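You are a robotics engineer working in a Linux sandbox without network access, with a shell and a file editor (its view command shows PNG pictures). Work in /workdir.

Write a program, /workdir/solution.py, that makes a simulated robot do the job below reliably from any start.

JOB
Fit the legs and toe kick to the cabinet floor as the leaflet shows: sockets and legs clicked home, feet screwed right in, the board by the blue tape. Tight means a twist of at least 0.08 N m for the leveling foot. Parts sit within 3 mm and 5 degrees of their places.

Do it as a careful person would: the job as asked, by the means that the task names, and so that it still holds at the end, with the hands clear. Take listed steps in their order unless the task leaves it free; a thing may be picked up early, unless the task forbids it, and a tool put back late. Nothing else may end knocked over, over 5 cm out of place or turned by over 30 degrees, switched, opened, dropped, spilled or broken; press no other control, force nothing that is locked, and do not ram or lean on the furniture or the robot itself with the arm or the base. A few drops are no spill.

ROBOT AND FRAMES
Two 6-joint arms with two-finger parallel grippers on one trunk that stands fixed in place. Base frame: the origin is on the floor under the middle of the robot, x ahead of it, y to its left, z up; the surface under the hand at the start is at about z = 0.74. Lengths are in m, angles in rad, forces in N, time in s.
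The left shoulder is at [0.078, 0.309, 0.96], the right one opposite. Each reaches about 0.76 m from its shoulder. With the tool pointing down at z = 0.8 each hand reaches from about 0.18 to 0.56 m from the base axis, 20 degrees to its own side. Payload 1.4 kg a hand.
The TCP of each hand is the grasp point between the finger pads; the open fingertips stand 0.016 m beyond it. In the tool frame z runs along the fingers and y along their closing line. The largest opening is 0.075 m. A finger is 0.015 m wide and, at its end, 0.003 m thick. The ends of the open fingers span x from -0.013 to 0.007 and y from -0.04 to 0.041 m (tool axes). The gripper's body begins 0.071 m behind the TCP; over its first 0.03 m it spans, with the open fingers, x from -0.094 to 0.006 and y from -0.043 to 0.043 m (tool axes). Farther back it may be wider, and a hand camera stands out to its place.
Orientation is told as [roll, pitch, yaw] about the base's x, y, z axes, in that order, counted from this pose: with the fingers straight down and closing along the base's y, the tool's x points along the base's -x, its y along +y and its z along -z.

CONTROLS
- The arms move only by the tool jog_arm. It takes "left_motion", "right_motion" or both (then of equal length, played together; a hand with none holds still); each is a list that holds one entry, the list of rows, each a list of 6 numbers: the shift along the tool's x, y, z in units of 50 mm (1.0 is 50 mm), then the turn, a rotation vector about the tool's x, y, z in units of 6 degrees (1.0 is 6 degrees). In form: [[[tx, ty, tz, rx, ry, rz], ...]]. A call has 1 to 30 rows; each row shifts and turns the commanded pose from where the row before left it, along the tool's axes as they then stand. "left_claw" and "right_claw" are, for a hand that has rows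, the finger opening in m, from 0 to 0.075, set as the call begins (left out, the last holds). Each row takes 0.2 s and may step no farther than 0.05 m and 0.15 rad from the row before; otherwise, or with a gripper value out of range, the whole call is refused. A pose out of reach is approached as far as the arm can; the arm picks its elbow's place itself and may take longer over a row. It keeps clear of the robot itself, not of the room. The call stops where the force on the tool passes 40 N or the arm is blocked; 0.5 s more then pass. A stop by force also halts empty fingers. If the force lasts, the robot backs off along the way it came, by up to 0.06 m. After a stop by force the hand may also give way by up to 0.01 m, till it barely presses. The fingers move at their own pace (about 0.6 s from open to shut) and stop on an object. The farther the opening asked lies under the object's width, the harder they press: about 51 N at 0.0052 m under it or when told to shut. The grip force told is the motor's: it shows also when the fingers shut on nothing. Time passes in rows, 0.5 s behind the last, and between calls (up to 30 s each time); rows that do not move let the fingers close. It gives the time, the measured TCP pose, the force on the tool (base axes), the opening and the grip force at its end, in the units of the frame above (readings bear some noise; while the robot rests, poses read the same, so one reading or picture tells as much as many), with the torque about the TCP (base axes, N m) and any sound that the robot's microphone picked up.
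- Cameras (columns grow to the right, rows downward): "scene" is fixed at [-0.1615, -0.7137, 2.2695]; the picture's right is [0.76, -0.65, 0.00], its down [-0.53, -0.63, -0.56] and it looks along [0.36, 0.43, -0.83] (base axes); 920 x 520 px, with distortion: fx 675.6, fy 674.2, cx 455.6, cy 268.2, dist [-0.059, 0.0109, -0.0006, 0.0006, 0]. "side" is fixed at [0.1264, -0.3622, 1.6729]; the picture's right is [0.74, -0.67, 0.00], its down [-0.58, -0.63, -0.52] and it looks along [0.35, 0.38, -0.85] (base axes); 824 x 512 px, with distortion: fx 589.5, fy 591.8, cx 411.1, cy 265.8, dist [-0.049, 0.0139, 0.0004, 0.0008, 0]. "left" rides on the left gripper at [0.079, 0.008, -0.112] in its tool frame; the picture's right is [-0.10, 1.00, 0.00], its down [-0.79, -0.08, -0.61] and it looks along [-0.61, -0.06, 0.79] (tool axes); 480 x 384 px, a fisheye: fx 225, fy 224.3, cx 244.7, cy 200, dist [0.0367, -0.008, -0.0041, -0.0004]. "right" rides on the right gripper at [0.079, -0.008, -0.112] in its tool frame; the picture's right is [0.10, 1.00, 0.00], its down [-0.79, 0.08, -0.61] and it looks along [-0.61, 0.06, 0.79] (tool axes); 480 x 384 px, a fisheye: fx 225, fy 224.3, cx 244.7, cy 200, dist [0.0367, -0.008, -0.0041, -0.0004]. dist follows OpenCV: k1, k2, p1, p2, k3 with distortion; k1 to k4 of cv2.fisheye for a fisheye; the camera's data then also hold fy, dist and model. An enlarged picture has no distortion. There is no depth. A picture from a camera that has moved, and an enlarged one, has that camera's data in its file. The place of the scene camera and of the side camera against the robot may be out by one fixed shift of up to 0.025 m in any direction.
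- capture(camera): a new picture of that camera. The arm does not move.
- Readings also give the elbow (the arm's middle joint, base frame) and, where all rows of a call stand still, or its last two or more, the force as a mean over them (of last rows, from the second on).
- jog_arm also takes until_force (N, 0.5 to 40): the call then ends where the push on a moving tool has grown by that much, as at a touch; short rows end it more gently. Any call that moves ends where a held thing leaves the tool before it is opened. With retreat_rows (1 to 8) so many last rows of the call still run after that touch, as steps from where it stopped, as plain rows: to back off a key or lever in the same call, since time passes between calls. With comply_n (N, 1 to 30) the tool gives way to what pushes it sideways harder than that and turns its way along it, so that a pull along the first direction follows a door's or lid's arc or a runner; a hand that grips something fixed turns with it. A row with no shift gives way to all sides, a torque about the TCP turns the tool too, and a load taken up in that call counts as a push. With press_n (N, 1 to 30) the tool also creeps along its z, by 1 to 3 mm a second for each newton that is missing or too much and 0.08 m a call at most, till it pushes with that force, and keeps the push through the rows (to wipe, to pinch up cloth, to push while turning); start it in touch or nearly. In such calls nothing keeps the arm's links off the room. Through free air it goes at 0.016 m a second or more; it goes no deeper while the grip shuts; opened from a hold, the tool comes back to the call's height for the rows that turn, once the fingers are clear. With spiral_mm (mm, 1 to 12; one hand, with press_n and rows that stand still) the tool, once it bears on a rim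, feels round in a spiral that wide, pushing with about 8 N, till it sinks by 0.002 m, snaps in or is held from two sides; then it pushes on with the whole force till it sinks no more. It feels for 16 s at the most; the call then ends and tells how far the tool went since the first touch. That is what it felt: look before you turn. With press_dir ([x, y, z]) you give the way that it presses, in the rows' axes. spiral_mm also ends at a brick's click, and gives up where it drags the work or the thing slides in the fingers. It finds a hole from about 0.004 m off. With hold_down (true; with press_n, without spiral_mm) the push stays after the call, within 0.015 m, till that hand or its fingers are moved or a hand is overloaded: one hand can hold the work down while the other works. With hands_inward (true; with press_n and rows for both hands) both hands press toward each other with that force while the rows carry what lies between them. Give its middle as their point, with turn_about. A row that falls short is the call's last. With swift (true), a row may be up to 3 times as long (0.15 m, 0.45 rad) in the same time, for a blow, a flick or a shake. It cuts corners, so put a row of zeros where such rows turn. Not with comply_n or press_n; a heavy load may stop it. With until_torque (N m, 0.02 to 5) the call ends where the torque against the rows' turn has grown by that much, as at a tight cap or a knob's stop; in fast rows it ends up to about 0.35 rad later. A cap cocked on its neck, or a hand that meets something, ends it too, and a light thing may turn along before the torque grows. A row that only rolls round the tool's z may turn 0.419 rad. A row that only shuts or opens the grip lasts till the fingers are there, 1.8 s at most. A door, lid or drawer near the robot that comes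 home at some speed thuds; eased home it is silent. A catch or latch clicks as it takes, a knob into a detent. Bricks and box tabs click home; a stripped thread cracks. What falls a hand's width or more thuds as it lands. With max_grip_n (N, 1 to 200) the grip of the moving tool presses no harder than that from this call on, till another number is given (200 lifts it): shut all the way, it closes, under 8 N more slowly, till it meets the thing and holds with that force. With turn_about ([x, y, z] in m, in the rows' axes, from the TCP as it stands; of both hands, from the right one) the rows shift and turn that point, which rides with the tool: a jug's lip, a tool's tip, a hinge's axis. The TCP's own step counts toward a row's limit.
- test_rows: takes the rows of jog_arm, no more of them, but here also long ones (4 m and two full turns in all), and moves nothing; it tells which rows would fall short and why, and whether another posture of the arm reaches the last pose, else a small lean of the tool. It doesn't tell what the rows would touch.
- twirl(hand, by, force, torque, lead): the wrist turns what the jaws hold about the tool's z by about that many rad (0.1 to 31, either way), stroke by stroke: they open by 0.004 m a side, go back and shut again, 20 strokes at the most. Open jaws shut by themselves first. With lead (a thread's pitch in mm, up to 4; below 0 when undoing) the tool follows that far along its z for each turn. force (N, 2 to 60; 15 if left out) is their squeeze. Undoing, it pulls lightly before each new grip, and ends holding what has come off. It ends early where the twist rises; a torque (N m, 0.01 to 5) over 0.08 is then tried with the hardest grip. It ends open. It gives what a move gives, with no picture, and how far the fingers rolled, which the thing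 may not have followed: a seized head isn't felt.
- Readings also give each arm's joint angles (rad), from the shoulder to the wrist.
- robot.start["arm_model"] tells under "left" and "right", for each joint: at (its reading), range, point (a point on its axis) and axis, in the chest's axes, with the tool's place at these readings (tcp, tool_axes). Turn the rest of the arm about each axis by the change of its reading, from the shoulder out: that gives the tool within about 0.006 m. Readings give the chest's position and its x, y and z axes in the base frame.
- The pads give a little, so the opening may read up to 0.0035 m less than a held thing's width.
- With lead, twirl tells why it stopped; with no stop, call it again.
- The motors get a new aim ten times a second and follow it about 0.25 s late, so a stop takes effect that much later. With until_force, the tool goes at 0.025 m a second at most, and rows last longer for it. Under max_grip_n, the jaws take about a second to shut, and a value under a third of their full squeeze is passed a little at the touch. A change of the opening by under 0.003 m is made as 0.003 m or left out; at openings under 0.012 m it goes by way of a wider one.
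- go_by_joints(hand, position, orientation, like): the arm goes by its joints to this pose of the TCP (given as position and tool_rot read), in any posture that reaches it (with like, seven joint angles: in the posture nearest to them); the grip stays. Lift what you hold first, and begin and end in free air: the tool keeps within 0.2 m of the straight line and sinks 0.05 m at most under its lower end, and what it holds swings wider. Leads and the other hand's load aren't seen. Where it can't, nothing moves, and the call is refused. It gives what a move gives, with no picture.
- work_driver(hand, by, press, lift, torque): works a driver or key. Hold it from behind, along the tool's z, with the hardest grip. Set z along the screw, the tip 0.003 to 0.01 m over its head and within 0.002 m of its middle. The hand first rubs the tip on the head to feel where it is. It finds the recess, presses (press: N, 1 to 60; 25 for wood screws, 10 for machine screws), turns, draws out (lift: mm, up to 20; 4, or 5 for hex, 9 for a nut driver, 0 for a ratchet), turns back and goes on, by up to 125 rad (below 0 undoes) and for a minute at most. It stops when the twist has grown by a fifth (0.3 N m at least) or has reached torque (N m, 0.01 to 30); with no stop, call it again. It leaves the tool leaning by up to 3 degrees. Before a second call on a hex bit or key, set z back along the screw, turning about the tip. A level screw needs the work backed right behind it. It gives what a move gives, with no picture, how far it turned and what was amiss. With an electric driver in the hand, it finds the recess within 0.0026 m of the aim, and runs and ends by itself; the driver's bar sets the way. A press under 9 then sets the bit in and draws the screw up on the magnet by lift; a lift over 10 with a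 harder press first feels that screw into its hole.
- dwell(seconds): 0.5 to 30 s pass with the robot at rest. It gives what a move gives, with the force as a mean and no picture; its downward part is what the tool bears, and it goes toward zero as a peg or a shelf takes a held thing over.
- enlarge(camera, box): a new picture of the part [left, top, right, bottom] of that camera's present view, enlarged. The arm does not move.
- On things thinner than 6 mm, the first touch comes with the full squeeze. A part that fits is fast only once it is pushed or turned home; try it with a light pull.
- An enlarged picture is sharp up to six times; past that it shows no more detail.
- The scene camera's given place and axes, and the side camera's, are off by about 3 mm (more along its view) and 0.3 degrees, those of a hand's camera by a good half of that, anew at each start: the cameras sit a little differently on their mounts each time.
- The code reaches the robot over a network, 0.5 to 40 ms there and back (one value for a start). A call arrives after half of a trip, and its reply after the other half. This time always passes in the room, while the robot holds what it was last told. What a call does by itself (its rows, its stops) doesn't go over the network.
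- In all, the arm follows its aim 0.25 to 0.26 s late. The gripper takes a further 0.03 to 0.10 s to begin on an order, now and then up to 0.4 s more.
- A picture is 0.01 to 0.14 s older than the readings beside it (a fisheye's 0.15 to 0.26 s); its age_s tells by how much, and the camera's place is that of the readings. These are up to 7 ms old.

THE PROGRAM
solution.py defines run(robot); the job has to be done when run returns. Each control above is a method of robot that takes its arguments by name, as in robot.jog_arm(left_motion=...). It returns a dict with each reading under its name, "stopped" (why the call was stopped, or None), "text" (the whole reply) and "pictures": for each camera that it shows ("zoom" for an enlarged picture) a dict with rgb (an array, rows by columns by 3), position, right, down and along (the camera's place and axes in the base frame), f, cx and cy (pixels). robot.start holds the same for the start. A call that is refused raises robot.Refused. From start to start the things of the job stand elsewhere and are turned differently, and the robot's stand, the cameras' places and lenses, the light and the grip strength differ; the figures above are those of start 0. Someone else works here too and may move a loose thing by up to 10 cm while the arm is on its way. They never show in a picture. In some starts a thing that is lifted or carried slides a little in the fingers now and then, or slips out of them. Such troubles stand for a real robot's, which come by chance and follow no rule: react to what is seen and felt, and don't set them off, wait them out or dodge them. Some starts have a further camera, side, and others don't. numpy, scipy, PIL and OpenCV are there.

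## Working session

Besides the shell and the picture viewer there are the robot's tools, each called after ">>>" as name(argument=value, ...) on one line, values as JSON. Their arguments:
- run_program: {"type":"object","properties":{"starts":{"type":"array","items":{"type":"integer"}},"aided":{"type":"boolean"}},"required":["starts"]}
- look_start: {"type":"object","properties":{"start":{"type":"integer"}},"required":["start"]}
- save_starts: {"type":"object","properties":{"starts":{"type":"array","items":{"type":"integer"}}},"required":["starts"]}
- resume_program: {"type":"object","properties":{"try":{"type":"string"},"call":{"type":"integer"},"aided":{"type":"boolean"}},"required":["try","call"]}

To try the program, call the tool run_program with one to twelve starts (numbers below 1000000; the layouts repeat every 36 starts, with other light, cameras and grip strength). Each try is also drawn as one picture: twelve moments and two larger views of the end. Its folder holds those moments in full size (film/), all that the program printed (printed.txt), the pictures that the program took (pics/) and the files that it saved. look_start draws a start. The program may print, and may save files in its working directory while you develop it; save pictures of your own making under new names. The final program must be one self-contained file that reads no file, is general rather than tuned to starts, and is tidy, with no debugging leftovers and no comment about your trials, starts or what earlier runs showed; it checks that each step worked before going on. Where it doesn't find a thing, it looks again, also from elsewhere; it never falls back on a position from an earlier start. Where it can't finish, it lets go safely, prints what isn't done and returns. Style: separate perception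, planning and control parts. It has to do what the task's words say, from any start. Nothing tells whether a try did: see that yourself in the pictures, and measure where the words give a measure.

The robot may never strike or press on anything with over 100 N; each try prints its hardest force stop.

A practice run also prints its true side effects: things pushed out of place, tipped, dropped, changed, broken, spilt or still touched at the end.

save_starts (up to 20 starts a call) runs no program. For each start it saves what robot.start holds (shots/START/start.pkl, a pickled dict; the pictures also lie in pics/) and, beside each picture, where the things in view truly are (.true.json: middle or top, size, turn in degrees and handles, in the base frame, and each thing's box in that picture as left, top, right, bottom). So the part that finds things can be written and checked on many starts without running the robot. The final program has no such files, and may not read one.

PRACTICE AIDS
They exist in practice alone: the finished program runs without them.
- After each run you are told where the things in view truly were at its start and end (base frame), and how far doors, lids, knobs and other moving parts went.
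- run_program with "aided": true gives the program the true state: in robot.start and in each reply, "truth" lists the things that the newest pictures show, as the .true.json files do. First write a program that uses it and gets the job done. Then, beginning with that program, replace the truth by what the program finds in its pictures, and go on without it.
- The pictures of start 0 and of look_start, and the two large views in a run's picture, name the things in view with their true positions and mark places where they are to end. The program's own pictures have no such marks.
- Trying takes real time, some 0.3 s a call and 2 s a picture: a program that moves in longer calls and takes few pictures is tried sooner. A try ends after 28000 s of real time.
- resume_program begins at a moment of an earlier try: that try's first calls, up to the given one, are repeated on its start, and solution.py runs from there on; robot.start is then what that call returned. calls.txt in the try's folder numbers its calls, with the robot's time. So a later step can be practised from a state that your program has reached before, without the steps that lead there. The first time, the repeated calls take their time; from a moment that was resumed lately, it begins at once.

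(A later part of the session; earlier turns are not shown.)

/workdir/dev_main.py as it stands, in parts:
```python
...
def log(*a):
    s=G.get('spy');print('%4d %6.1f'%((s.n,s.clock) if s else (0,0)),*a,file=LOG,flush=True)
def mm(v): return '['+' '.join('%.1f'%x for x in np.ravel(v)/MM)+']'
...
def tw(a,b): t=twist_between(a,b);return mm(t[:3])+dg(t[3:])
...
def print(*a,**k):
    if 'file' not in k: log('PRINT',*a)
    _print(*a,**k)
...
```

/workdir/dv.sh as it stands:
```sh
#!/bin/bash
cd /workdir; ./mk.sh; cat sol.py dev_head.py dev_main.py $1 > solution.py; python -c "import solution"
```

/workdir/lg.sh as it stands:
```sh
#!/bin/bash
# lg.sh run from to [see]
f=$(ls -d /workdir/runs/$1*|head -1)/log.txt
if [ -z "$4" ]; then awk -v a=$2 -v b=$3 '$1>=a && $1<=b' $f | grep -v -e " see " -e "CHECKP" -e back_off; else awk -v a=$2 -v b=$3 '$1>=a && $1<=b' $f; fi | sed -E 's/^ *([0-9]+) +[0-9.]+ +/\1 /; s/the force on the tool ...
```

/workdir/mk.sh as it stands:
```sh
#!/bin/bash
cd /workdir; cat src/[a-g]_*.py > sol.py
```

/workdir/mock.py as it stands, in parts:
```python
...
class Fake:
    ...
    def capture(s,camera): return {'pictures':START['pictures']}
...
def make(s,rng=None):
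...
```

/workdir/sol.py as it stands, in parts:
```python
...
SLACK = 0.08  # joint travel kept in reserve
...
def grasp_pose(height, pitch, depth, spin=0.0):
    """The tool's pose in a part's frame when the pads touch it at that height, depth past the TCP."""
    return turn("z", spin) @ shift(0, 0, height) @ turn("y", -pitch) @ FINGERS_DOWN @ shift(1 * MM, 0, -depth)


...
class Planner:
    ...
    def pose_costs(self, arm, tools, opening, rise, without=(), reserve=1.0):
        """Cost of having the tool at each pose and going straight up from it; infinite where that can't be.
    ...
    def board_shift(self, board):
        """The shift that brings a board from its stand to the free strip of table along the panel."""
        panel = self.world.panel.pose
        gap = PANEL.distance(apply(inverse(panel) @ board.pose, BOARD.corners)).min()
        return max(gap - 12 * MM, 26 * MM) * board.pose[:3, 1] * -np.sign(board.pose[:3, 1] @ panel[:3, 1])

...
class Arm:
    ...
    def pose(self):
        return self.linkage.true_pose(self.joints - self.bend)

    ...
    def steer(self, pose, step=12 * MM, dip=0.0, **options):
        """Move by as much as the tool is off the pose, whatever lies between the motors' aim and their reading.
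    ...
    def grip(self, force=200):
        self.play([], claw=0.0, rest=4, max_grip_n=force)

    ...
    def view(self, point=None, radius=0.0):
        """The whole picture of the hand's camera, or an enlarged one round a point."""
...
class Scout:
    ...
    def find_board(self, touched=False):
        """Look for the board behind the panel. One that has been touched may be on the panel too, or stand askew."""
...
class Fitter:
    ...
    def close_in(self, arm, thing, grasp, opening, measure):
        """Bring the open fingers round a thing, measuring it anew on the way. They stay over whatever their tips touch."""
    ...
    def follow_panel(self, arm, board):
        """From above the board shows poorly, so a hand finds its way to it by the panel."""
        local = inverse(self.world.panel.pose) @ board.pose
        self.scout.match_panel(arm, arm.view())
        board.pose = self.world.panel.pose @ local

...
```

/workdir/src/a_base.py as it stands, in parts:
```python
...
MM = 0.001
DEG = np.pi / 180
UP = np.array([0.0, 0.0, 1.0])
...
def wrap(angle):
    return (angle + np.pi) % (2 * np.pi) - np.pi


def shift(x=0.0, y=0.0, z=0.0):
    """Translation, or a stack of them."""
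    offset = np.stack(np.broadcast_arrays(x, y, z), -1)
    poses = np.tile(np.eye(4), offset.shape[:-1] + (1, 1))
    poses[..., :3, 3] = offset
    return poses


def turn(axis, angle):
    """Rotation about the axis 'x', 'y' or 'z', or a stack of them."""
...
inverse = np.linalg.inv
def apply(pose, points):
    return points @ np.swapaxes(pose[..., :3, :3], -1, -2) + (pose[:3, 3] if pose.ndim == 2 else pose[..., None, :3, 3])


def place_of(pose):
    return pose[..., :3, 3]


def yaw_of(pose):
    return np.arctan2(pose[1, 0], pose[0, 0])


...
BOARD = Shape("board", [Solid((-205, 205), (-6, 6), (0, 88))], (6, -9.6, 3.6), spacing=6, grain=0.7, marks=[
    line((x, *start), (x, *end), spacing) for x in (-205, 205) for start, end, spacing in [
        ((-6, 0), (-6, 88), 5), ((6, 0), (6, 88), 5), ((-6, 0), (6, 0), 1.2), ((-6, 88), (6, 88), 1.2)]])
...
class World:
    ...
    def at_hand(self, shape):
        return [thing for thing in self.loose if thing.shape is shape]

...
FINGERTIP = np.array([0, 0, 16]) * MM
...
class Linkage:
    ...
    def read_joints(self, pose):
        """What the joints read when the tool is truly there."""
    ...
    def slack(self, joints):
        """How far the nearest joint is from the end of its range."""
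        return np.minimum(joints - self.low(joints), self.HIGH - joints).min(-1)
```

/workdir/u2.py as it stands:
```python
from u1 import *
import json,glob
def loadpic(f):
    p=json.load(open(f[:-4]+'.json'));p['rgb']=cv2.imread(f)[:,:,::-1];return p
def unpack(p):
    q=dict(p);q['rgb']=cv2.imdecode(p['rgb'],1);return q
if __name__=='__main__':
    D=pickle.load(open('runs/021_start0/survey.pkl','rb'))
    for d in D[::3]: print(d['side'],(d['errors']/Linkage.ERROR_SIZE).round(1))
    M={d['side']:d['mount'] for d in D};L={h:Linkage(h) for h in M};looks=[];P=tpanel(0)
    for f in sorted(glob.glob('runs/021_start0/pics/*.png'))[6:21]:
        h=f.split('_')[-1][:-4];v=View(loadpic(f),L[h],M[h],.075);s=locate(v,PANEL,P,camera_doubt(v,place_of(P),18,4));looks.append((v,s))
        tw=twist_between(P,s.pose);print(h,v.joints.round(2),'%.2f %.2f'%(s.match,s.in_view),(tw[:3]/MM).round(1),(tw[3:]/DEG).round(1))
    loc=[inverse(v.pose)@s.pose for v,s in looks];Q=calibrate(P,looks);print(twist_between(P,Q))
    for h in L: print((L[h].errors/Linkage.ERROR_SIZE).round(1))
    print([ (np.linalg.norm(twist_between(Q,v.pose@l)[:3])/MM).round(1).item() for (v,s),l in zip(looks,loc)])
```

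```bash
cd /workdir; for f in dev_head.py dev_main.py dev_1.py dev_b.py dev_f.py dev_r.py dev_x.py; do echo "#### $f"; cat $f; done; ls runs | tail -15
```

```text
#### dev_head.py

# ---------------------------------------------------------------- dev
import pickle,time,sys,traceback
np.set_printoptions(precision=4,suppress=True,linewidth=200)
class Spy:
    def __init__(s,robot):
        s.r=robot;s.start=robot.start;s.Refused=robot.Refused;s.n=0;s.truth=robot.start.get('truth');s.clock=robot.start.get('clock',0);s.pic=None;s.npic=0;s.last=None
    def __getattr__(s,name):
        f=getattr(s.r,name)
        def g(**k):
            assert s.n<G.get('cap',3000),'cap';r=f(**k);s.n+=1;s.clock=r.get('clock',s.clock);s.last=r
            if r.get('pictures'): s.pic=list(r['pictures'].values())[0];s.truth=r.get('truth');s.npic+=1
            return r
        return g
def packed(p):
    q=dict(p);q['rgb']=cv2.imencode('.jpg',np.asarray(p['rgb'],np.uint8),[cv2.IMWRITE_JPEG_QUALITY,97,cv2.IMWRITE_JPEG_SAMPLING_FACTOR,cv2.IMWRITE_JPEG_SAMPLING_FACTOR_444])[1];return q
def guarded(f):
    def g(robot):
        try: f(robot)
        except Exception as e:
            tb=traceback.extract_tb(e.__traceback__);print('CRASH',repr(e),[(t.name,t.lineno) for t in tb[-4:]])
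    return g
#### dev_main.py

import io,functools,os
LOG=open('log.txt','w');G={}
def log(*a):
    s=G.get('spy');print('%4d %6.1f'%((s.n,s.clock) if s else (0,0)),*a,file=LOG,flush=True)
def mm(v): return '['+' '.join('%.1f'%x for x in np.ravel(v)/MM)+']'
def dg(v): return '['+' '.join('%.1f'%x for x in np.ravel(v)/DEG)+']'
def tw(a,b): t=twist_between(a,b);return mm(t[:3])+dg(t[3:])
def brief(x):
    if isinstance(x,Arm): return x.side
    if isinstance(x,Shape): return x.name
    if isinstance(x,Thing): return '%s@%s/%.0f'%(x.shape.name,mm(x.middle),lean_of(x.pose)/DEG)
    if isinstance(x,Move): return '%s %s c%.1f lean%.0f al%.0f %s'%(x.arm.side,brief(x.thing),x.cost,np.arccos(-(x.thing.pose@x.grasp)[2,2].clip(-1,1))/DEG,np.arccos(-x.grasp[2,2].clip(-1,1))/DEG,'final' if x.final else 'stage'+mm(place_of(x.goal)))
    if isinstance(x,(str,int,bool)): return str(x)
    if isinstance(x,float): return '%.4f'%x
    return ''
def trace(cls,name,after=None,before=True):
    f=getattr(cls,name)
    @functools.wraps(f)
    def g(self,*a,**k):
        if before: log(name,*[b for b in map(brief,a) if b])
        r=f(self,*a,**k)
        if after:
            t=after(self,r,*a)
            if t: log('   ',name,'>',t)
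        return r
    setattr(cls,name,g)
SHAPES={s.name:s for s in (CLIP_RING,CLIP_CHANNEL,PANEL,SOCKET,LEG,FOOT,CLIP,BOARD,LEAFLET,RACK,ROBOT_BEAM,HAND,LINK)}
class Pk(pickle.Pickler):
    def persistent_id(s,o):
        if isinstance(o,Shape): return o.name
        if isinstance(o,Spy): return 'spy'
        if isinstance(o,View) : return 'view'
class Up(pickle.Unpickler):
    def persistent_load(s,i): return G['spy'] if i=='spy' else None if i=='view' else SHAPES[i]
    def find_class(s,m,n): return globals()[n] if n in globals() and m.split('.')[0] not in('numpy','builtins') else super().find_class(m,n)
def state(job):
    return dict(world=job.world.__dict__,arms=[{**a.__dict__,'linkage':a.linkage.errors} for a in job.arms])
def flat(o):
    if isinstance(o,(Thing,Load)):
        if id(o) not in flat.seen: flat.seen[id(o)]=('OBJ',type(o).__name__,id(o),{k:flat(v) for k,v in o.__dict__.items()})
        return flat.seen[id(o)]
    if isinstance(o,Shape): return ('SHAPE',o.name)
    if isinstance(o,(Spy,View)): return None
    if isinstance(o,dict): return ('DICT',[(flat(k),flat(v)) for k,v in o.items()])
    if isinstance(o,list): return [flat(v) for v in o]
    if isinstance(o,tuple): return ('TUP',[flat(v) for v in o])
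    return o
def unflat(o,seen):
    if isinstance(o,list): return [unflat(v,seen) for v in o]
    if not isinstance(o,tuple): return o
    if o[0]=='SHAPE': return SHAPES[o[1]]
    if o[0]=='DICT': return {unflat(k,seen):unflat(v,seen) for k,v in o[1]}
    if o[0]=='TUP': return tuple(unflat(v,seen) for v in o[1])
    if o[2] not in seen: seen[o[2]]=globals()[o[1]](**{k:unflat(v,seen) for k,v in o[3].items()})
    return seen[o[2]]
STATES={};CALLS=[]
def checkpoint(job,tag=''):
    flat.seen={};STATES[G['spy'].n]=pickle.dumps(flat(state(job)));pickle.dump(STATES,open('states.pkl','wb'));log('CHECKPOINT',tag)
def restore(job,folder,n):
    st=unflat(pickle.loads(pickle.load(open(folder+'/states.pkl','rb'))[n]),{})
    job.world.__dict__.update(st['world'])
    for a,d in zip(job.arms,st['arms']):
        a.linkage.errors=d['linkage']
        for k in d:
            if k not in('robot','linkage','lens'): setattr(a,k,d[k])
_cap=Spy.__getattr__
def _spy(s,name):
    g=_cap(s,name)
    def h(**k):
        r=g(**k)
        if name in('capture','enlarge'): s.cam=k['camera']
        elif r.get('stopped') or r.get('heard'): log('      !',str(r.get('stopped'))[15:75],'|',r.get('heard'),[r.get(h+'_force') for h in('left','right') if h+'_motion' in k] if r.get('heard') else '')
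        if name=='jog_arm' and 'job' in G:
            a=[a for a in G['job'].arms if a.side+'_motion' in k][0];CALLS.append((s.n,a.side,a.aim,k,{x:y for x,y in r.items() if x.startswith(a.side) or x in('stopped','heard')},sys._getframe(4).f_code.co_name))
        return r
    return h
Spy.__getattr__=_spy
def pic(): return '#%d'%(G['spy'].npic+G.get('pic0',0))
VIEWS=[]
_locate=locate
_vi=View.__init__
def _vinit(s,*a): _vi(s,*a);s.pic=G['spy'].npic+G.get('pic0',0) if 'spy' in G else 0
View.__init__=_vinit
def locate(looks,shape,guess,cov):
  s=_locate(looks,shape,guess,cov)
  if G.get('verbose'):
        log('      see',*['#%d'%v.pic for v in looks],shape.name,'m%.2f d%.2f v%.2f'%(s.match,s.detail,s.in_view),tw(guess@shift(*shape.middle),s.pose@shift(*shape.middle)))
        for view,others in looks.items(): VIEWS.append(dict(n=G['spy'].n,pic=view.pic,cam=view.pose.copy(),side='left' if view.linkage.sense<0 else 'right',errors=view.linkage.errors.copy(),mount=view.mount,width=[a.width for a in G['job'].arms if a.linkage is view.linkage][0],shape=shape.name,guess=guess.copy(),cov=cov,pose=s.pose.copy(),others=[(o.shape.name,o.pose.copy()) for o in others]))
  return s
_print=print
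def print(*a,**k):
    if 'file' not in k: log('PRINT',*a)
    _print(*a,**k)
def tru(job,hole,names=('leveling foot','cabinet leg','leg socket','toe kick clip')):
    T=G['spy'].truth
    if not T: return ''
    T=T['things'] if isinstance(T,dict) else T
    f=[t for t in T if t['name']=='cabinet floor']
    if f: G['tp']=f[0]
    f=G.get('tp')
    if not f: return ''
    P=shift(*f['centre'][:2],PANEL_Z)@turn('z',f['yaw']*DEG);out=[]
    for t in T:
        p=apply(inverse(P),np.array(t['centre']))/MM
        if hole is None:
            if t['name']=='toe kick board': out.append('board%s t%s y%.0f'%(mm(p*MM),t['tilt'],wrap((t['yaw']-f['yaw'])*DEG)/DEG))
        elif t['name'] in names and np.hypot(*(p[:2]-HOLES[hole]))<25:
            out.append('%s(%.0f %.0f %.0f t%s y%.0f)'%(t['name'].split()[-1],*(p[:2]-HOLES[hole]),p[2],t['tilt'],wrap((t['yaw']-f['yaw'])*DEG)/DEG))
    return ' T:'+' '.join(out)
def true_seat(arm):
    T=G['spy'].truth
    if not T or not arm.load: return ''
    T=T['things'] if isinstance(T,dict) else T
    th=arm.load.thing;c=[t for t in T if t['name'].split()[-1]==th.shape.name]
    if not c: return ''
    t=min(c,key=lambda t:np.linalg.norm(t['centre']-th.middle))
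    return ' T%s t%s/%.0f'%(mm(t['centre']-th.middle),t['tilt'],lean_of(th.pose)/DEG)
def setup(robot):
    spy=G['spy']=Spy(robot);job=G['job']=Job(spy)
    for n in('take','press_again','set_down','rake','pull_panel','insert','screw','let_go','back_off','put_aside','take_board','insert_board','draw_board','square_clips','regrip_board','tighten_with_clip','straighten','lift_off'):
        if hasattr(Fitter,n): trace(Fitter,n)
    trace(Fitter,'stroke',lambda s,r,c,hole,*a:'%.0f tw %.2f add %.2f'%(s.world.turned[hole]/DEG,c.twists[-1],c.added_twist),False)
    trace(Fitter,'foot_height',lambda s,r,arm,hole,*a:'h %.1f off%s'%(r/MM,mm(apply(inverse(s.world.home(FOOT,hole)),s.world.fitted[FOOT,hole].middle)[:2]))+tru(job,hole),False)
    trace(Fitter,'leave',None)
    trace(Scout,'height_of_fitted',lambda s,r,arm,shape,hole,*a:'' if shape is FOOT else 'h %s'%(r and round(r/MM,1))+tru(job,hole),False)
    trace(Arm,'unwind')
    trace(Crank,'miss',lambda s,r,*a:'@%.0f '%(s.angle/DEG)+mm(r[:3])+dg(r[3:]),False)
    trace(Crank,'swing',lambda s,r,*a:s.push and '@%.0f F%s T%s'%(s.angle/DEG,s.arm.force.round(0),s.arm.torque),False)
    def after_go(s,r,depth,force=0,*a):
        t='%.1f/%.0fN%s d %.1f off%s F%s T%s'%(depth/MM,force,' wig' if a else '',s.depth/MM,tw(shift(*s.depth*s.down)@s.start@shift(*s.point),s.arm.pose@shift(*s.point)),s.arm.force.round(0),s.arm.torque)
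        if G.get('flex') and force>=10:
            v=s.arm.view();W=job.world;g=W.panel.pose;x=_locate({v:job.scout.in_the_way(s.arm)},PANEL,g,camera_doubt(v,place_of(g),5,1.5))
            true=g@inverse(x.pose)@s.arm.linkage.true_pose(s.arm.joints);t+=' cam'+tw(s.arm.pose,true)
            G.setdefault('FLEX',[]).append((s.arm.side,s.arm.linkage.errors.copy(),s.arm.joints,true,s.arm.force,s.arm.torque,force,x.match,s.point));pickle.dump(G['FLEX'],open('flex.pkl','wb'))
        return t
    trace(Plunge,'go',after_go,False)
    trace(Fitter,'close_in',lambda s,r,arm,th,g,*a:tw(th.pose@g,arm.pose),False)
    trace(Scout,'gauge',lambda s,r,arm,hole,*a:tw(spun_like(r,arm.load.thing.pose) if arm.load.thing.shape.round else r,arm.load.thing.pose)+' rl%.1f'%(lean_of(r,s.world.panel.pose)/DEG)+tru(job,hole),False)
    f4=Scout.sight_load
    def sight_load(s,arm,margin,*a):
        old=arm.load.seat.copy();r=f4(s,arm,margin,*a);mid=shift(*arm.load.thing.shape.middle)
        if not r or np.abs(old-arm.load.seat).max()>1e-6: log('   seat',margin,r,tw(old@mid,arm.load.seat@mid),true_seat(arm))
        return r
    Scout.sight_load=sight_load
    trace(Scout,'check_panel',lambda s,r:mm(place_of(s.world.panel.pose))+'%.1f'%(yaw_of(s.world.panel.pose)/DEG),False)
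    trace(Arm,'grip',lambda s,r,*a:'w %.1f'%(s.width/MM),False)
    for n in('find_missing','learn_ends','find_board','find_panel','check_panel'): trace(Scout,n,lambda s,r,*a:'',n!='learn_ends')
    f=Job.bring
    def bring(self,shape,hole,*a):
        checkpoint(self,'%s %s'%(shape.name,hole));return f(self,shape,hole,*a)
    Job.bring=bring
    trace(Scout,'clip_turn',lambda s,r,w,hole:('None' if r is None else '%.1f'%(r/DEG))+' @%.0f'%(s.world.turned[hole]/DEG)+tru(job,hole,('toe kick clip','leveling foot')),False)
    trace(Scout,'post_watcher',lambda s,r,arm,p,*a:mm(apply(inverse(s.world.panel.pose),place_of(r.pose@r.mount))),False)
    trace(Scout,'gauge_left_board',lambda s,r,*a:('None' if r is None else mm(r[:3])+dg(r[3:]))+tru(job,None),False)
    trace(Clamp,'go',lambda s,r,*a:'%s closure %.1f'%(mm(s.state[:4]),s.closure/MM),False)
    trace(Scout,'gauge_held_board',lambda s,r,arm,*w:tw(np.eye(4),inverse(r)@arm.load.thing.pose)+' F'+str(arm.force.round(0))+tru(job,None),False)
    def after_fb(s,r,*a):
        return tw(np.eye(4),inverse(s.world.panel.pose)@r.pose)+tru(job,None)
    trace(Scout,'find_board',after_fb,False)
    f3=Job.fit_board
    def fit_board(self,*a): checkpoint(job,'board');return f3(self,*a)
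    Job.fit_board=fit_board
    f2=Fitter.screw
    def screw(self,*a): checkpoint(job,'screw');return f2(self,*a)
    Fitter.screw=screw
    return job
def finish(job):
    checkpoint(job,'end');pickle.dump(VIEWS,open('views.pkl','wb'));pickle.dump(CALLS,open('calls.pkl','wb'))
    _print('t %.0f n %d fitted %d'%(G['spy'].clock,G['spy'].n,len(job.world.fitted)))
#### dev_1.py
@guarded
def run(robot):
    job=setup(robot)
    try:
        if job.persist(job.prepare):
            for t in job.world.loose: log(brief(t),t.ends_known)
            log('panel',mm(place_of(job.world.panel.pose)),'%.1f'%(yaw_of(job.world.panel.pose)/DEG))
            G['verbose']=1;checkpoint(job,'room')
            if job.persist(job.make_room): job.work()
        if not job.persist(job.withdraw): job.give_up()
        job.report()
    finally: finish(job)
#### dev_b.py
@guarded
def run(robot):
    job=setup(robot);G['cap']=1100
    try:
        if job.persist(job.prepare):
            for t in job.world.loose: log(brief(t),t.ends_known)
            log('panel',mm(place_of(job.world.panel.pose)),'%.1f'%(yaw_of(job.world.panel.pose)/DEG),[mm(a.linkage.errors[8:11]) for a in job.arms],len([t for t in job.world.fixtures if t.shape is LEAFLET]))
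            G['verbose']=1;checkpoint(job,'room');job.TRIES=4
            globals()['CLIP_LEAD']=0.0
            if job.persist(job.make_room) and all(job.persist(job.fit,sh,h) for sh in(SOCKET,CLIP) for h in CLIP_HOLES):
                W=job.world
                for sh in (LEG,FOOT):
                    for h in HOLES: W.fitted[sh,h]=Thing(sh,W.home(sh,h))
                job.persist(job.fit_board)
        if not job.persist(job.withdraw): job.give_up()
    finally: finish(job)
#### dev_f.py
def rt(job,w):
    w.view();T=G['spy'].truth;T=T['things'] if isinstance(T,dict) else T
    f=[t for t in T if t['name']=='cabinet floor'][0];P=shift(*f['centre'][:2],PANEL_Z)@turn('z',f['yaw']*DEG)
    def near(n): return sorted([(apply(inverse(P),np.array(t['centre']))/MM,t) for t in T if t['name']==n and abs(apply(inverse(P),np.array(t['centre']))[0])<.17 and abs(apply(inverse(P),np.array(t['centre']))[1]-.1)<.05],key=lambda x:x[0][0])
    S=near('leg socket');C=near('toe kick clip');B=near('toe kick board');o=np.mean([p for p,_ in S],0)*[1,1,0]-[0,78,0] if len(S)==2 else np.zeros(3)
    return ' '.join('%.0f %.0f t%d'%(*(p-o)[1:],t['tilt']) for p,t in B)+' c'+','.join('%.0f/%d'%(p[1]-s[1],t['tilt']) for (p,t),(s,_) in zip(C,S))
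def restart(job):
    F,S,W=job.fitter,job.scout,job.world;arm=job.holder;w=[a for a in job.arms if a is not arm][0]
    arm.steer(shift(0,0,40*MM)@arm.pose,step=4*MM);n=Nudge(arm)
    F.slide_in(arm,lambda:S.gauge_held_board(arm,w));return n,w
def funnel(job,n,w,tests):
    F,S,W=job.fitter,job.scout,job.world;arm=n.arm;load=arm.load
    for k,(tilt,back,push,gap,way) in enumerate(tests):
        if k: F.regrip_board(arm,load)
        F.stand_board(n,w,tilt,back,push);home=W.home(BOARD,None)
        def at(): t=twist_between(np.eye(4),inverse(home)@arm.linkage.true_pose(arm.joints)@load.seat);return '(%.1f %.1f r%.1f)'%(t[1]/MM,t[2]/MM,t[3]/DEG)
        s=[str((tilt,back,push,gap,way)),at(),rt(job,w)]
        arm.play([],claw=gap*MM,rest=5);s+=['| ajar %.1f'%(arm.width/MM),rt(job,w)]
        n.rest();p0=arm.pose@load.seat
        for y in np.arange(1,way+.1,1): n.to(shift(*y*MM*home[:3,1])@p0)
        s+=['| laid %.1f %.1f'%tuple((place_of(arm.pose@load.seat)-place_of(p0))@home[:3,1:3]/MM),rt(job,w)]
        arm.play([],claw=38*MM,rest=12);s+=['| OPEN',rt(job,w)];print(*s)
def funnel2(job,n,w,tests):
    F,S,W=job.fitter,job.scout,job.world;arm=n.arm;load=arm.load;L=arm.linkage
    print('friction',(n.friction/DEG).round(2),(n.friction/L.MOTOR_GIVE).round(2),'sag',(n.sag/DEG).round(2));sag=n.sag.copy()
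    for k,(tilt,pull,push,last,gap,way) in enumerate(tests):
        if k: F.regrip_board(arm,load)
        n.sag=sag.copy()
        arm.steer(shift(0,0,3*MM)@arm.pose,step=2*MM);home=S.gauge_held_board(arm,w);out=home[:3,1]
        def at(): t=twist_between(np.eye(4),inverse(home)@arm.linkage.true_pose(arm.joints)@load.seat);return '(%.1f %.1f r%.1f)'%(t[1]/MM,t[2]/MM,t[3]/DEG)
        def seen():
            b=Thing(BOARD,home);hold,arm.load=arm.load,None;m=S.gauge_left_board(b,[w,arm]);arm.load=hold
            return 'None' if m is None else '<%.1f r%.1f>'%(m[1]/MM,m[3]/DEG)
        g=lambda y,z:home@shift(0,y*MM,z*MM)@turn('x',-tilt*DEG)
        n.to(g(0,2.5));n.to(g(1.6,2.5),pull*out);s=[str((tilt,pull,push,last,gap,way)),at()]
        n.to(g(1.6,1),pull*out);n.to(g(1.6,-1),pull*out-push*UP);s+=[at(),rt(job,w)]
        n.rest(last*out-3*UP);s+=['| rest',at(),rt(job,w)]
        arm.play([],claw=gap*MM,rest=5);s+=['| ajar',at(),rt(job,w),seen()]
        if way:
            p0=arm.pose
            for _ in range(4):
                left=way*MM-(place_of(arm.pose)-place_of(p0))@out
                if left>.4*MM: arm.steer(shift(*left*out)@arm.pose,step=.3*MM)
            s+=['| laid',at(),rt(job,w)]
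            arm.play([],claw=38*MM,rest=12);s+=['| OPEN',rt(job,w),seen()]
        print(*s)
#### dev_r.py
@guarded
def run(robot):
    job=setup(robot)
    key=round(robot.start['clock'],1)
    folder,n=min(RESUME,key=lambda r:abs(r[2]-key))[:2]
    restore(job,'/workdir/runs/'+folder,n);G['spy'].n+=n;G['pic0']=len(robot.start.get('pictures') or {})
    for a in job.arms: a.note(robot.start)
    try:
        G['verbose']=1;G['flex']=FLEX
        job.TRIES=3
        STEP(job)
    finally: finish(job)
#### dev_x.py
RESUME=[('039_start28',251,439.1),('039_start10',235,370.1),('039_start15',228,337.6),('039_start5',238,377.3)]
FLEX=False
def tb():
    G['spy'].capture(camera='scene');T=G['spy'].truth;T=T['things'] if isinstance(T,dict) else T
    return [('%.0f %.0f %.0f t%d y%d %s'%(*np.array(t['centre'])/MM,t['tilt'],t['yaw'],(np.array(t['foot_top_z'])/MM-740).round().astype(int))) for t in T if t['name']=='toe kick board']
def STEP(job):
    G['verbose']=0;F,S,W=job.fitter,job.scout,job.world
    board=S.find_board()
    def say(tag,c):
        print(tag,*[mm(c.miss(a)@W.panel.pose[:3,:3])+str((a.force@W.panel.pose[:3,:3]).round().astype(int)) for a in job.arms],*tb())
        if tag in('squeeze','up','in'): [a.view(apply(a.pose,FINGERTIP),.05) for a in job.arms]
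        assert abs(c.miss(job.arms[0])@c.inwards[job.arms[0]])<.025
    F.unstand(board,16,say)
    for a in job.arms: a.steer(job.planner.above(a,a.pose,40*MM),step=8*MM)
    move,pinch=job.planner.board_move(S.find_board(True),W.home(BOARD,None));arm=move.arm
    print(brief(move),'skew %.0f along %.0f'%(rotation_vector(pinch@inverse(move.grasp))[0]/DEG,move.grasp[0,3]/MM),tb())
    print(F.take_board(move,pinch),arm.width,tb())
    old=arm.load.seat.copy();S.gauge_held_board(arm,S.watch_board(arm,face=True),SHIFTED_BOARD);print('seat',tw(old@shift(0,0,.076),arm.load.seat@shift(0,0,.076)))
049_start10
050_start10
051_start10
052_start100
052_start72
052_start77
052_start79
052_start80
052_start82
052_start84
052_start87
052_start89
052_start90
052_start91
052_start93
```

```bash
cd /workdir; for f in b1.py b2.py b3.py; do echo "#### $f"; cat $f; done; wc mock.py w0.py
```

```text
#### b1.py
# dataset of board gauge events
from w0 import *
import re
EV=[]
for rd in sorted(glob.glob('runs/052_*')+glob.glob('runs/044_*')+glob.glob('runs/039_*')):
    r=os.path.basename(rd)
    if not os.path.exists(rd+'/views.pkl') or len(pics(r))<10: continue
    V=views(r);cur=[]
    for l in open(rd+'/log.txt'):
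        m=re.search(r'see #(\d+) board',l)
        if m:
            if int(m[1]) not in cur: cur.append(int(m[1]))
            continue
        m=re.search(r'(\w+) > .*T:board\[(\S+) (\S+) (\S+)\] t(\d+) y(\S+)',l)
        if m and cur:
            EV.append(dict(run=r,n=int(l.split()[0]),kind=m[1],pics=cur,c=np.array([float(x) for x in m.group(2,3,4)]),tilt=int(m[5]),yaw=float(m[6]),line=l));cur=[]
        elif 'Setback' in l and cur:
            EV.append(dict(run=r,n=int(l.split()[0]),kind='fail',pics=cur,c=None,line=l));cur=[]
        elif ' > ' not in l and 'see' not in l: cur=[]
pickle.dump(EV,open('bev.pkl','wb'))
import collections
print(collections.Counter((e['run'][:3],e['kind'],len(e['pics'])) for e in EV))
#### b2.py
from w0 import *
EV=pickle.load(open('bev.pkl','rb'));_V={}
def vs(r):
    if r not in _V: _V[r]=views(r)
    return _V[r]
def load(e,ks=None):
    out=[]
    for k in ks or e['pics']:
        ds=[d for d in vs(e['run']) if d['pic']==k];b=[d for d in ds if d['shape']=='board'][0];P=[d for d in ds if d['shape']=='cabinet floor'][-1]['pose']
        v,_,oth=remake(e['run'],b);I=inverse(P);v.pose=I@v.pose;v.eye=place_of(v.pose)
        v.others=[Thing(o.shape,I@o.pose) for o in oth];v.guess=I@b['guess'];v.cov=b['cov'];v.P=P;v.k=k;out.append(v)
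    return out
def white(v):
    g=np.stack(np.meshgrid(np.linspace(-.19,.19,20),np.linspace(-.12,.06,10),[0.]),-1).reshape(-1,3)
    g=g[v.shows(g,v.others)]
    return np.median(sample(v.log,v.project(g)),0) if len(g)>5 else np.percentile(v.log.reshape(-1,3),90,0)
if __name__=='__main__':
    ims=[];seen=set()
    for e in EV:
        if e['kind']=='gauge_left_board' and e['run'] not in seen:
            seen.add(e['run'])
            for v in load(e)[:2]:
                L=cv2.GaussianBlur(v.log,(0,0),.8)-white(v);rg=L[...,0]-L[...,1];gb=L[...,1]-L[...,2]
                f=lambda a:cv2.resize(a,(300,240) if a.shape[1]==480 else (240,240),interpolation=cv2.INTER_AREA)
                ims+=[f(v.rgb[:,:,::-1].astype(np.uint8)),f(cv2.applyColorMap(np.clip(rg*400+30,0,255).astype(np.uint8),cv2.COLORMAP_TURBO)),f(cv2.applyColorMap(np.clip((rg-.5*gb)*600+60,0,255).astype(np.uint8),cv2.COLORMAP_TURBO))]
    sheet(ims[:36],6,'a')
#### b3.py
from b2 import *
import sys
tints={'chroma6':[(6,-9.6,3.6)],'c8':[(8,-12.8,4.8)],'two':[(6,-9.6,3.6),(0,-.3,-.5)],'m':[(5.7,-9.6,3.6)],'w':[(6,-9,3)]}
rng=np.random.default_rng(0);E=[e for e in EV if e['kind'] in('gauge_held_board','gauge_left_board') and e['run'][:3]!='039'][int(sys.argv[1])::4]
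R={k:[] for k in tints}
for e in E:
    V=load(e,e['pics'][:2]);left=e['kind']=='gauge_left_board';looks={v:v.others for v in V}
    T=shift(*e['c']*MM)@turn('z',e['yaw']*DEG*0)@turn('x',(-1 if left else 1)*e['tilt']*DEG)@shift(0,0,-44*MM)
    if not left and e['c'][1]>130: T=shift(*e['c']*MM)@turn('z',e['yaw']*DEG)@turn('x',e['tilt']*DEG)@shift(0,0,-44*MM)
    cov=pivot_doubt(BOARD.middle,(5,.8,.7),(4,.2,.2),T) if left else pivot_doubt(-30*MM*UP,(6,2,4),(1.8,2,.8),T)
    g=moved(T,rng.multivariate_normal(np.zeros(6),cov)*.8,apply(T,BOARD.middle))
    for k,t in tints.items():
        BOARD.tints=np.array(t,np.float32);s=locate_board(looks,g,cov)
        R[k].append((e['run'],e['n'],left,s.match,*(apply(s.pose,BOARD.middle)/MM-e['c']),lean_of(s.pose)/DEG-e['tilt']))
pickle.dump(R,open('b3_%s.pkl'%sys.argv[1],'wb'))
  98  299 5833 mock.py
  21   82 1350 w0.py
 119  381 7183 total
```

```bash
cd /workdir; cat lib_truth.py | head -40; sed -n 1,98p mock.py; cat w0.py
```

```text
import json,pickle
def truth(s):
    th={}
    for c in ['scene','side','left','right']:
        try: t=json.load(open(f'shots/{s}/pics/000_{c}.true.json'))['things']
        except Exception: continue
        for x in t: th[(x['name'],tuple(x['centre']))]=x
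    return [th[k] for k in sorted(th)]
def start(s): return pickle.load(open(f'shots/{s}/start.pkl','rb'))
# kinematic mock: python mock.py "[layouts]" [verbose]
import sys,os,types,pickle,time
os.environ['OMP_NUM_THREADS']='1'
from lib_truth import truth
src=open('/workdir/sol.py').read()
M=types.ModuleType('m');sys.modules['m']=M;exec(compile(src,'sol.py','exec'),M.__dict__)
from m import *
np.set_printoptions(precision=3,suppress=True,linewidth=200)
SH={'leg socket':SOCKET,'cabinet leg':LEG,'leveling foot':FOOT,'toe kick clip':CLIP,'toe kick board':BOARD}
START=pickle.load(open('/workdir/shots/0/start.pkl','rb'))
class Fake:
    Refused=KeyError
    def __init__(s):
        s.start=START;s.t=0;s.n=0;s.pics=0;s.arms={}
    def capture(s,camera): return {'pictures':START['pictures']}
    def jog_arm(s,**k):
        return {x:y for h in ('left','right') if h+'_motion' in k for x,y in s.one(h,k).items()}
    def one(s,h,k):
        a=s.arms[h];T=a.aim.copy();rows=k[h+'_motion'][0];assert len(rows)<=30
        for r in rows:
            assert np.linalg.norm(r[:3])<=1.0001 and np.linalg.norm(r[3:])*6*DEG<=.15
            S=shift(*np.array(r[:3])*.05);S[:3,:3]=Rotation.from_rotvec(np.array(r[3:])*6*DEG).as_matrix();T=T@S
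        q=np.clip(a.linkage.backward(T),Linkage.LOW,Linkage.HIGH);T=a.linkage.forward(q);s.t+=.2*len(rows)+.5;s.n+=1
        return {h+'_position':T[:3,3],h+'_tool_rot':Rotation.from_matrix((T@FINGERS_DOWN)[:3,:3]).as_euler('xyz'),h+'_force':[0,0,0],h+'_wrist_torque':[0,0,0],h+'_width':k.get(h+'_claw',a.width),'stopped':None}
def view(s,point=None,radius=0):
    s.robot.pics+=1;v=types.SimpleNamespace(linkage=s.linkage,pose=s.linkage.camera_pose(s.joints,s.mount));v.eye=place_of(v.pose);return v
Arm.view=view
def press(s,*a,**k): s.arm.clicks+=1
Plunge.press=press
_grip=Arm.grip
WID=[.04]
_pb=Fitter.take_board
def pb(s,m,g): WID[0]=.0119+.01*(m.thing.middle[0]>.61 and 'Bdraw' not in LINE);return _pb(s,m,g)
Fitter.take_board=pb
_sz=Fitter.seize
def sz(s,*a): WID[0]=.04;return _sz(s,*a)
Fitter.seize=sz
_glb=Scout.gauge_left_board;NG=[0]
def glb(s,b,e):
    _glb(s,b,e);return np.array([0,0,0,.2*(sys._getframe(1).f_code.co_name!='inspect_board'),0,0])
Scout.gauge_left_board=glb
def grip(s,*a): _grip(s,*a);s.width=WID[0]
Arm.grip=grip;Arm.holds=lambda s,w:s.width==WID[0]
M.locate=lambda v,sh,g,c,o=():Sighting(g.copy(),doubt(.2,.1),1,1,1)
M.refine=lambda v,sh,p,g,c,o=():Sighting(g.copy(),doubt(.2,.1),1,1,1)
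def ct(s,w,h): return wrap(2*DEG-max(0,s.world.turned[h]-1085*DEG))
Scout.clip_turn=ct
_h=Scout.height_of_fitted
def hf(s,arm,shape,hole,*a,**k):
    if shape is FOOT: s.world.fitted[shape,hole].pose=s.world.home(shape,hole)@shift(0,0,max(0,.009*(1-s.world.turned[hole]/(6*np.pi))))
    return _h(s,arm,shape,hole,*a,**k)
Scout.height_of_fitted=hf
Crank.added_twist=property(lambda s:.2*(s.height==0 and len(s.twists)>28 or s.push==0 and s.height==0))
LOST=[]
_lose=World.lose
def lose(s,t): t.shape is BOARD or LOST.append(t);_lose(s,t)
Scout.find_board=lambda s,touched=0:s.world.at_hand(BOARD)[0]
World.lose=lose
def fm(s,*a,**k):
    s.world.loose+=LOST;LOST.clear();s.world.last_seen=None
Scout.find_missing=fm;Scout.look_into=lambda *a:None
LINE=[]
def note(cls,name,f):
    g=getattr(cls,name)
    def h(s,*a,**k):
        LINE.append(f(s,*a));return g(s,*a,**k)
    setattr(cls,name,h)
ang=lambda T:np.arccos(-T[2,2].clip(-1,1))/DEG
note(Fitter,'take',lambda s,m:m.thing.shape.name[0].upper()+m.arm.side[0]+('%.0f'%ang(m.grasp) if m.final else '%.0f'%ang(m.thing.pose@m.grasp)+('_' if m.goal[2,2]<.5 else '^')))
note(Fitter,'rake',lambda s,t,a,tool,d:'RAKE-%s%s%.0f/%.0f'%(t.shape.name,a.side[0],ang(tool),np.linalg.norm(d)/MM))
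note(Fitter,'take_board',lambda s,m,g:'B%s x%.0f p%.0f sk%.0f ln%.0f'%(m.arm.side[0],m.grasp[0,3]/MM,ang(m.grasp),np.linalg.norm(rotation_vector(g@inverse(m.grasp)))/DEG,np.arccos(m.goal[2,2].clip(-1,1))/DEG))
note(Fitter,'square_clips',lambda s,t,p:'Bsq'+''.join(a.side[0] for a,_ in t))
note(Fitter,'draw_board',lambda s,*a:'Bdraw')
note(Fitter,'pull_panel',lambda s,a,tool,d:'Pull%s%.0f/%.0f'%(a.side[0],ang(tool),np.linalg.norm(d)/MM))
Scout.check_panel=lambda s:None
_st=Planner.stroke
def st(s,f):
    a,g,sw=r=_st(s,f);LINE.append('(%s%.0f/%.0f)'%(a.side[0],ang(g),sw/DEG));return r
Planner.stroke=st
M.print=lambda *a:LINE.append('<<'+' '.join(map(str,a))+'>>')
def make(s,rng=None):
    r=Fake();job=Job(r);r.arms={a.side:a for a in job.arms};W=job.world;W.ground=TABLE_Z;T=truth(s)
    f=[t for t in T if t['name']=='cabinet floor'][0];W.panel=Thing(PANEL,shift(*f['centre'][:2],PANEL_Z)@turn('z',f['yaw']*DEG))
    for t in T:
        if t['name'] in SH:
            sh=SH[t['name']];tilt=min(sh.rests,key=lambda a:abs(lean_of(a)-t['tilt']*DEG));tilt=sh.rests[np.random.randint(1,4) if t['centre'][0]>.5 else 3] if sh is CLIP and os.environ.get('FLIP') else tilt;W.loose.append(Thing(sh,sh.resting(np.array(t['centre']),TABLE_Z,tilt,t['yaw']*DEG)))
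            if sh is BOARD: W.fixtures.append(Thing(LEAFLET,W.loose[-1].pose@shift({5:-.08,34:-.08,0:.047,7:.09}.get(s,0),.06,0)@LEAFLET_LEAN))
    rack=find_rack(W.panel,W.at_hand(SOCKET))
    if rack is not None: W.fixtures+=[Thing(RACK,rack),Thing(RACK,rack@shift(RACK_SPAN,0,0))]
    if rng is not None:
        for a in job.arms: L=a.linkage;L.errors=rng.normal(size=17)*Linkage.ERROR_SIZE*.9;L.errors[8:11]=0;L.errors[8:11]=place_of(L.forward(L.USUAL)-L.true_pose(L.USUAL))
    return job
if __name__=='__main__':
  for s in eval(sys.argv[1]):
    t0=time.time();LINE.clear();job=make(s,np.random.default_rng(s+int(sys.argv[3])) if len(sys.argv)>3 else None);job.TRIES=3
    job.persist(job.make_room);job.work();job.persist(job.withdraw)
    L=LINE if len(sys.argv)>2 and sys.argv[2]=='1' else [x for x in LINE if x[0] in'<BP' or 'RAKE' in x]
    print(s,'fit',len(job.world.fitted),'n%d t%.0f'%(job.arms[0].robot.n,job.arms[0].robot.t),*L,'%.0fs'%(time.time()-t0),flush=True)
from u2 import *
import os
SHAPES={s.name:s for s in (CLIP_RING,CLIP_CHANNEL,PANEL,SOCKET,LEG,FOOT,CLIP,BOARD,LEAFLET,RACK,ROBOT_BEAM,HAND,LINK)}
def rundir(r): return sorted(glob.glob('/workdir/runs/%s*'%r),key=len)[0]
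def pics(r): return sorted([f for f in glob.glob(rundir(r)+'/pics/*.png') if not os.path.basename(f).startswith('000_')],key=lambda f:int(os.path.basename(f).split('_')[0]))
def views(r): return pickle.load(open(rundir(r)+'/views.pkl','rb'))
def remake(r,d):
    L=Linkage(d['side']);L.errors=d['errors'];v=View(loadpic(pics(r)[d['pic']-1]),L,d['mount'],d['width'])
    if 'cam' in d: v.pose=d['cam'];v.eye=place_of(v.pose)
    return v,SHAPES[d['shape']],[Thing(SHAPES[n],p) for n,p in d['others']]
def show(r,ks,n=3,name='a',size=400):
    V=views(r);ims=[]
    for k in ks:
        ds=[d for d in V if d['pic']==k]
        if ds:
            X=[(remake(r,d),d) for d in ds];v=X[0][0][0];im=draw(v,[(x[1],d['pose'],x[2]) for x,d in X],size/v.size[1])
        else: im=cv2.imread(pics(r)[k-1]);im=cv2.resize(im,None,fx=size/im.shape[0],fy=size/im.shape[0],interpolation=cv2.INTER_AREA)
        cv2.putText(im,str(k),(5,20),0,.7,(0,0,255),2);ims.append(im)
    sheet(ims,n,name)
if __name__=='__main__':
    import sys;show(sys.argv[1],eval(sys.argv[2]),*map(eval,sys.argv[3:4]),size=int(sys.argv[4]) if len(sys.argv)>4 else 400)
```

```bash
cd /workdir; sed -i 's/M.locate=lambda v,sh,g,c,o=()/M.locate=lambda v,sh,g,c/; s/M.refine=lambda v,sh,p,g,c,o=()/M.refine=lambda v,sh,p,g,c/; s/v=types.SimpleNamespace(linkage=s.linkage,pose=s.linkage.camera_pose(s.joints,s.mount))/v=type("V",(),dict(linkage=s.linkage,pose=s.linkage.camera_pose(s.joints,s.mount)))()/' mock.py; ./mk.sh
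cat > c1.py <<'E'
from mock import *
for s in range(36):
    job=make(s);W=job.world;b=W.at_hand(BOARD)[0];P=job.planner
    loc=apply(inverse(W.panel.pose),place_of(b.pose))
    out=[]
    for arm in job.arms:
        row=[]
        for along in (-180,-120,-60,0,60,120,180):
            best=99
            for spin,pitch in itertools.product((0,np.pi),np.arange(-30,61,10)*DEG):
                sk=np.arange(-45,46,2)*DEG
                tl=b.pose@shift(0,0,88*MM)@turn('x',sk)@shift(along*MM,0,0)@grasp_pose(0,pitch,0,spin)@shift(0,0,-10*MM)
                ok=np.minimum(arm.linkage.slack(arm.linkage.read_joints(tl)),arm.linkage.slack(arm.linkage.read_joints(shift(0,0,.03)@tl)))>SLACK
                if ok.any(): best=min(best,np.abs(sk[ok]).min()/DEG)
            row.append('%2.0f'%best)
        out.append(' '.join(row))
    print('%2d'%s,'b[%.0f %.0f] yaw%4.0f'%(*place_of(b.pose)[:2]/MM,yaw_of(b.pose)/DEG),'loc[%.0f %.0f] %.0f'%(*loc[:2]/MM,wrap(yaw_of(b.pose)-yaw_of(W.panel.pose))/DEG),'| L',out[0],'| R',out[1])
E
python c1.py
```

```text
 0 b[667 138] yaw -90 loc[-30 204] 2 | L 23 21 21 23 21 23 29 | R 99 99 99 99 33 27 23
 1 b[568 220] yaw -90 loc[20 199] -1 | L  1  1  1  1  1  1  1 | R 99 99 99 29 13  1  1
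 2 b[568 70] yaw -90 loc[21 201] -2 | L  1  1  1  1  1  1  3 | R 39 19  7  1  1  1  1
 3 b[568 70] yaw -90 loc[-5 186] -3 | L  1  1  1  1  1  1  3 | R 39 19  7  1  1  1  1
 4 b[568 170] yaw -90 loc[-16 190] 6 | L  1  1  1  1  1  1  1 | R 99 99 31 15  3  1  1
 5 b[668 120] yaw -90 loc[-1 203] 0 | L 23 23 23 23 23 25 31 | R 99 99 99 43 31 25 23
 6 b[518 170] yaw -90 loc[13 183] -3 | L  1  1  1  1  1  1  1 | R 99 37 13  1  1  1  1
 7 b[506 563] yaw -39 loc[-36 221] 5 | L  1  1  1  1  1  1  1 | R 99 99 99 99 99 99 99
 8 b[618 170] yaw -90 loc[-26 191] 7 | L 11 11 11  9  7  7  9 | R 99 99 99 33 21 13  9
 9 b[568 70] yaw -90 loc[-4 192] 3 | L  1  1  1  1  1  1  3 | R 39 19  7  1  1  1  1
10 b[668 20] yaw -90 loc[-23 188] 4 | L 23 23 23 25 29 39 99 | R 99 99 35 27 23 23 23
11 b[567 281] yaw -90 loc[-2 187] -1 | L  1  1  1  1  1  1  1 | R 99 99 99 99 29 11  1
12 b[618 170] yaw -90 loc[-2 183] 0 | L 11 11 11  9  7  7  9 | R 99 99 99 33 21 13  9
13 b[568 70] yaw -90 loc[6 201] -1 | L  1  1  1  1  1  1  3 | R 39 19  7  1  1  1  1
14 b[568 220] yaw -90 loc[-25 192] 2 | L  1  1  1  1  1  1  1 | R 99 99 99 29 13  1  1
15 b[668 170] yaw -90 loc[16 172] 1 | L 23 23 23 23 23 23 27 | R 99 99 99 99 41 31 25
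16 b[568 70] yaw -90 loc[6 197] -3 | L  1  1  1  1  1  1  3 | R 39 19  7  1  1  1  1
17 b[352 593] yaw -45 loc[13 176] -2 | L  1  1  1  1  1  1  1 | R 99 99 99 99 99 99 99
18 b[668 120] yaw -90 loc[-12 175] -1 | L 23 23 23 23 23 25 31 | R 99 99 99 43 31 25 23
19 b[646 95] yaw -90 loc[-16 215] -1 | L 17 17 17 15 17 19 27 | R 99 99 41 29 21 17 15
20 b[618 170] yaw -90 loc[0 184] 3 | L 11 11 11  9  7  7  9 | R 99 99 99 33 21 13  9
21 b[668 70] yaw -90 loc[-10 194] 4 | L 23 23 23 23 25 31 41 | R 99 99 45 33 27 23 23
22 b[618 70] yaw -90 loc[-8 197] -1 | L 11 11  9  7  9 13 21 | R 99 39 25 15  9  7  7
23 b[693 147] yaw -90 loc[-9 222] 4 | L 27 27 27 29 29 33 37 | R 99 99 99 99 99 37 33
24 b[618 70] yaw -90 loc[-19 180] 0 | L 11 11  9  7  9 13 21 | R 99 39 25 15  9  7  7
25 b[518 220] yaw -90 loc[-9 175] -1 | L  1  1  1  1  1  1  1 | R 99 99 31  9  1  1  1
26 b[518 70] yaw -90 loc[-13 179] 3 | L  1  1  1  1  1  1  1 | R 19  1  1  1  1  1  1
27 b[695 10] yaw -90 loc[15 202] -1 | L 29 29 31 35 41 99 99 | R 99 99 45 37 31 29 29
28 b[668 120] yaw -90 loc[-1 185] -1 | L 23 23 23 23 23 25 31 | R 99 99 99 43 31 25 23
29 b[613 147] yaw -89 loc[-34 218] 1 | L  9  9  9  7  5  5  9 | R 99 99 43 27 17 11  9
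30 b[568 170] yaw -90 loc[-5 199] -1 | L  1  1  1  1  1  1  1 | R 99 99 31 15  3  1  1
31 b[568 70] yaw -90 loc[11 219] 1 | L  1  1  1  1  1  1  3 | R 39 19  7  1  1  1  1
32 b[568 220] yaw -90 loc[-10 210] -2 | L  1  1  1  1  1  1  1 | R 99 99 99 29 13  1  1
33 b[568 120] yaw -90 loc[-25 185] 2 | L  1  1  1  1  1  1  1 | R 99 35 17  5  1  1  1
34 b[568 270] yaw -90 loc[-2 184] 4 | L  1  1  1  1  1  1  1 | R 99 99 99 99 25  9  1
35 b[618 70] yaw -90 loc[26 185] -6 | L 11 11  9  7  9 13 21 | R 99 39 25 15  9  7  7
```

```bash
cd /workdir; for s in 72 77 82 87 90 93 100 80 84 91 89; do echo -n "$s: "; grep -m1 "CHECKPOINT board" runs/052_start$s/log.txt; done; ./lg.sh 052_start87 231 300 | head -30
cat > dev_x.py <<'E'
RESUME=[]
for s_ in (72,77,82,87,90,93,100,80,84,91,89):
    for l_ in open('/workdir/runs/052_start%d/log.txt'%s_):
        if 'CHECKPOINT board' in l_: RESUME.append(('052_start%d'%s_,int(l_.split()[0]),float(l_.split()[1])));break
FLEX=False
def tb():
    G['spy'].capture(camera='scene');T=G['spy'].truth;T=T['things'] if isinstance(T,dict) else T
    return [('%.0f %.0f %.0f t%d y%d %s'%(*np.array(t['centre'])/MM,t['tilt'],t['yaw'],(np.array(t['foot_top_z'])/MM-740).round().astype(int))) for t in T if t['name']=='toe kick board']
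def nip(P,board,depth):
    best=(np.inf,);skews=np.arange(-39,40,1)*DEG
    for arm,along,spin,pitch in itertools.product(P.arms,(-15*MM,0,15*MM),(0,np.pi),np.arange(-10,11,5)*DEG):
        tools=shift(along,0,88*MM-depth/2)@turn('x',skews)@grasp_pose(0,pitch,0,spin)@shift(0,0,(depth*np.cos(skews)-12*MM*np.abs(np.sin(skews)))/2-FINGERTIP[2])
        c=P.pose_costs(arm,board.pose@tools,40*MM,30*MM,[board])+(skews/(10*DEG))**2+(along/(20*MM))**2+(pitch/(10*DEG))**2
        if c.min()<best[0]: best=c.min(),arm,tools[c.argmin()],skews[c.argmin()],along,pitch
    return best[1:]
def STEP(job):
    G['verbose']=0;F,S,W,P=job.fitter,job.scout,job.world,job.planner
    board=S.find_board();print('est',mm(board.middle),tb())
    arm,tool,skew,along,pitch=nip(P,board,DEP*MM);print(arm.side,'skew %.0f along %.0f pitch %.0f'%(skew/DEG,along/MM,pitch/DEG))
    F.close_in(arm,board,tool,40*MM,lambda again:F.follow_panel(arm,board))
    def say(tag): print(tag,'w %.1f d %.1f'%(arm.width/MM,(arm.width-12*MM*np.cos(skew))/abs(np.sin(skew))/MM),tw(p0,arm.pose),'F',arm.force.round(0),*tb())
    p0=arm.pose;arm.grip(FORCE);say('grip')
    arm.view(apply(arm.pose,FINGERTIP),.05)
    for k in range(3):
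        arm.steer(shift(0,0,10*MM*(k+1))@p0,step=3*MM);say('up')
    arm.view(apply(arm.pose,FINGERTIP),.05)
    d=P.board_shift(board);arm.steer(shift(*d+30*MM*UP)@p0,step=5*MM);say('in')
    arm.grip();say('hard')
DEP,FORCE=9,25
E
cat dev_f.py dev_x.py dev_r.py > dev_y.py; ./dv.sh dev_y.py
```

```text
72:  281  405.3 CHECKPOINT board
77:  270  414.5 CHECKPOINT board
82:  242  383.6 CHECKPOINT board
87:  231  352.5 CHECKPOINT board
90:  248  401.6 CHECKPOINT board
93:  301  580.2 CHECKPOINT board
100:  280  460.0 CHECKPOINT board
80:  232  409.6 CHECKPOINT board
84:  228  381.7 CHECKPOINT board
91:  216  317.3 CHECKPOINT board
89:  212  319.1 CHECKPOINT board
231 height_of_fitted > h 0.2 T:c(0 11 21 t1 y-1) s(-0 -1 9 t1 y-43)
231 find_board
235 find_board > [14.4 200.7 -18.2][0.2 0.0 1.3] T:board[15.5 200.3 26.0] t0 y1
235 take_board left board@[670.5 170.1 783.8]/0 c13.7 lean20 al20 final
239 close_in > [1.1 0.5 0.8][0.1 0.2 0.0]
240 grip > w 18.1
242 draw_board board@[670.5 170.8 785.6]/0 16.0000
257 go > [0.0 0.0 0.0 6.0] closure 14.4
258 go > [0.0 0.0 0.0 6.0] closure 18.8
259 go > [0.0 0.0 32.0 6.0] closure 111.9
260 go > [0.0 0.0 32.0 6.0] closure 13.6
261 go > [0.0 0.0 32.0 -12.0] closure -25.2
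263 PRINT Setback: the fingertips slid off the board's ends.
267 check_panel
270 check_panel > [469.3 188.2 758.3]-91.6
270 find_board
274 post_watcher > [395.7 3.6 324.8]
276 find_board > [20.7 201.4 -18.4][0.6 -0.2 1.5] T:board[22.5 200.4 26.0] t0 y1
276 take_board left board@[671.2 164.9 784.2]/1 c13.8 lean20 al20 final
281 close_in > [1.5 -0.3 0.2][-0.2 -0.0 0.1]
282 grip > w 17.8
284 draw_board board@[670.7 165.0 786.3]/1 17.5000
299 go > [0.0 0.0 0.0 6.0] closure 12.9
300 go > [0.0 0.0 0.0 6.0] closure 18.0
```

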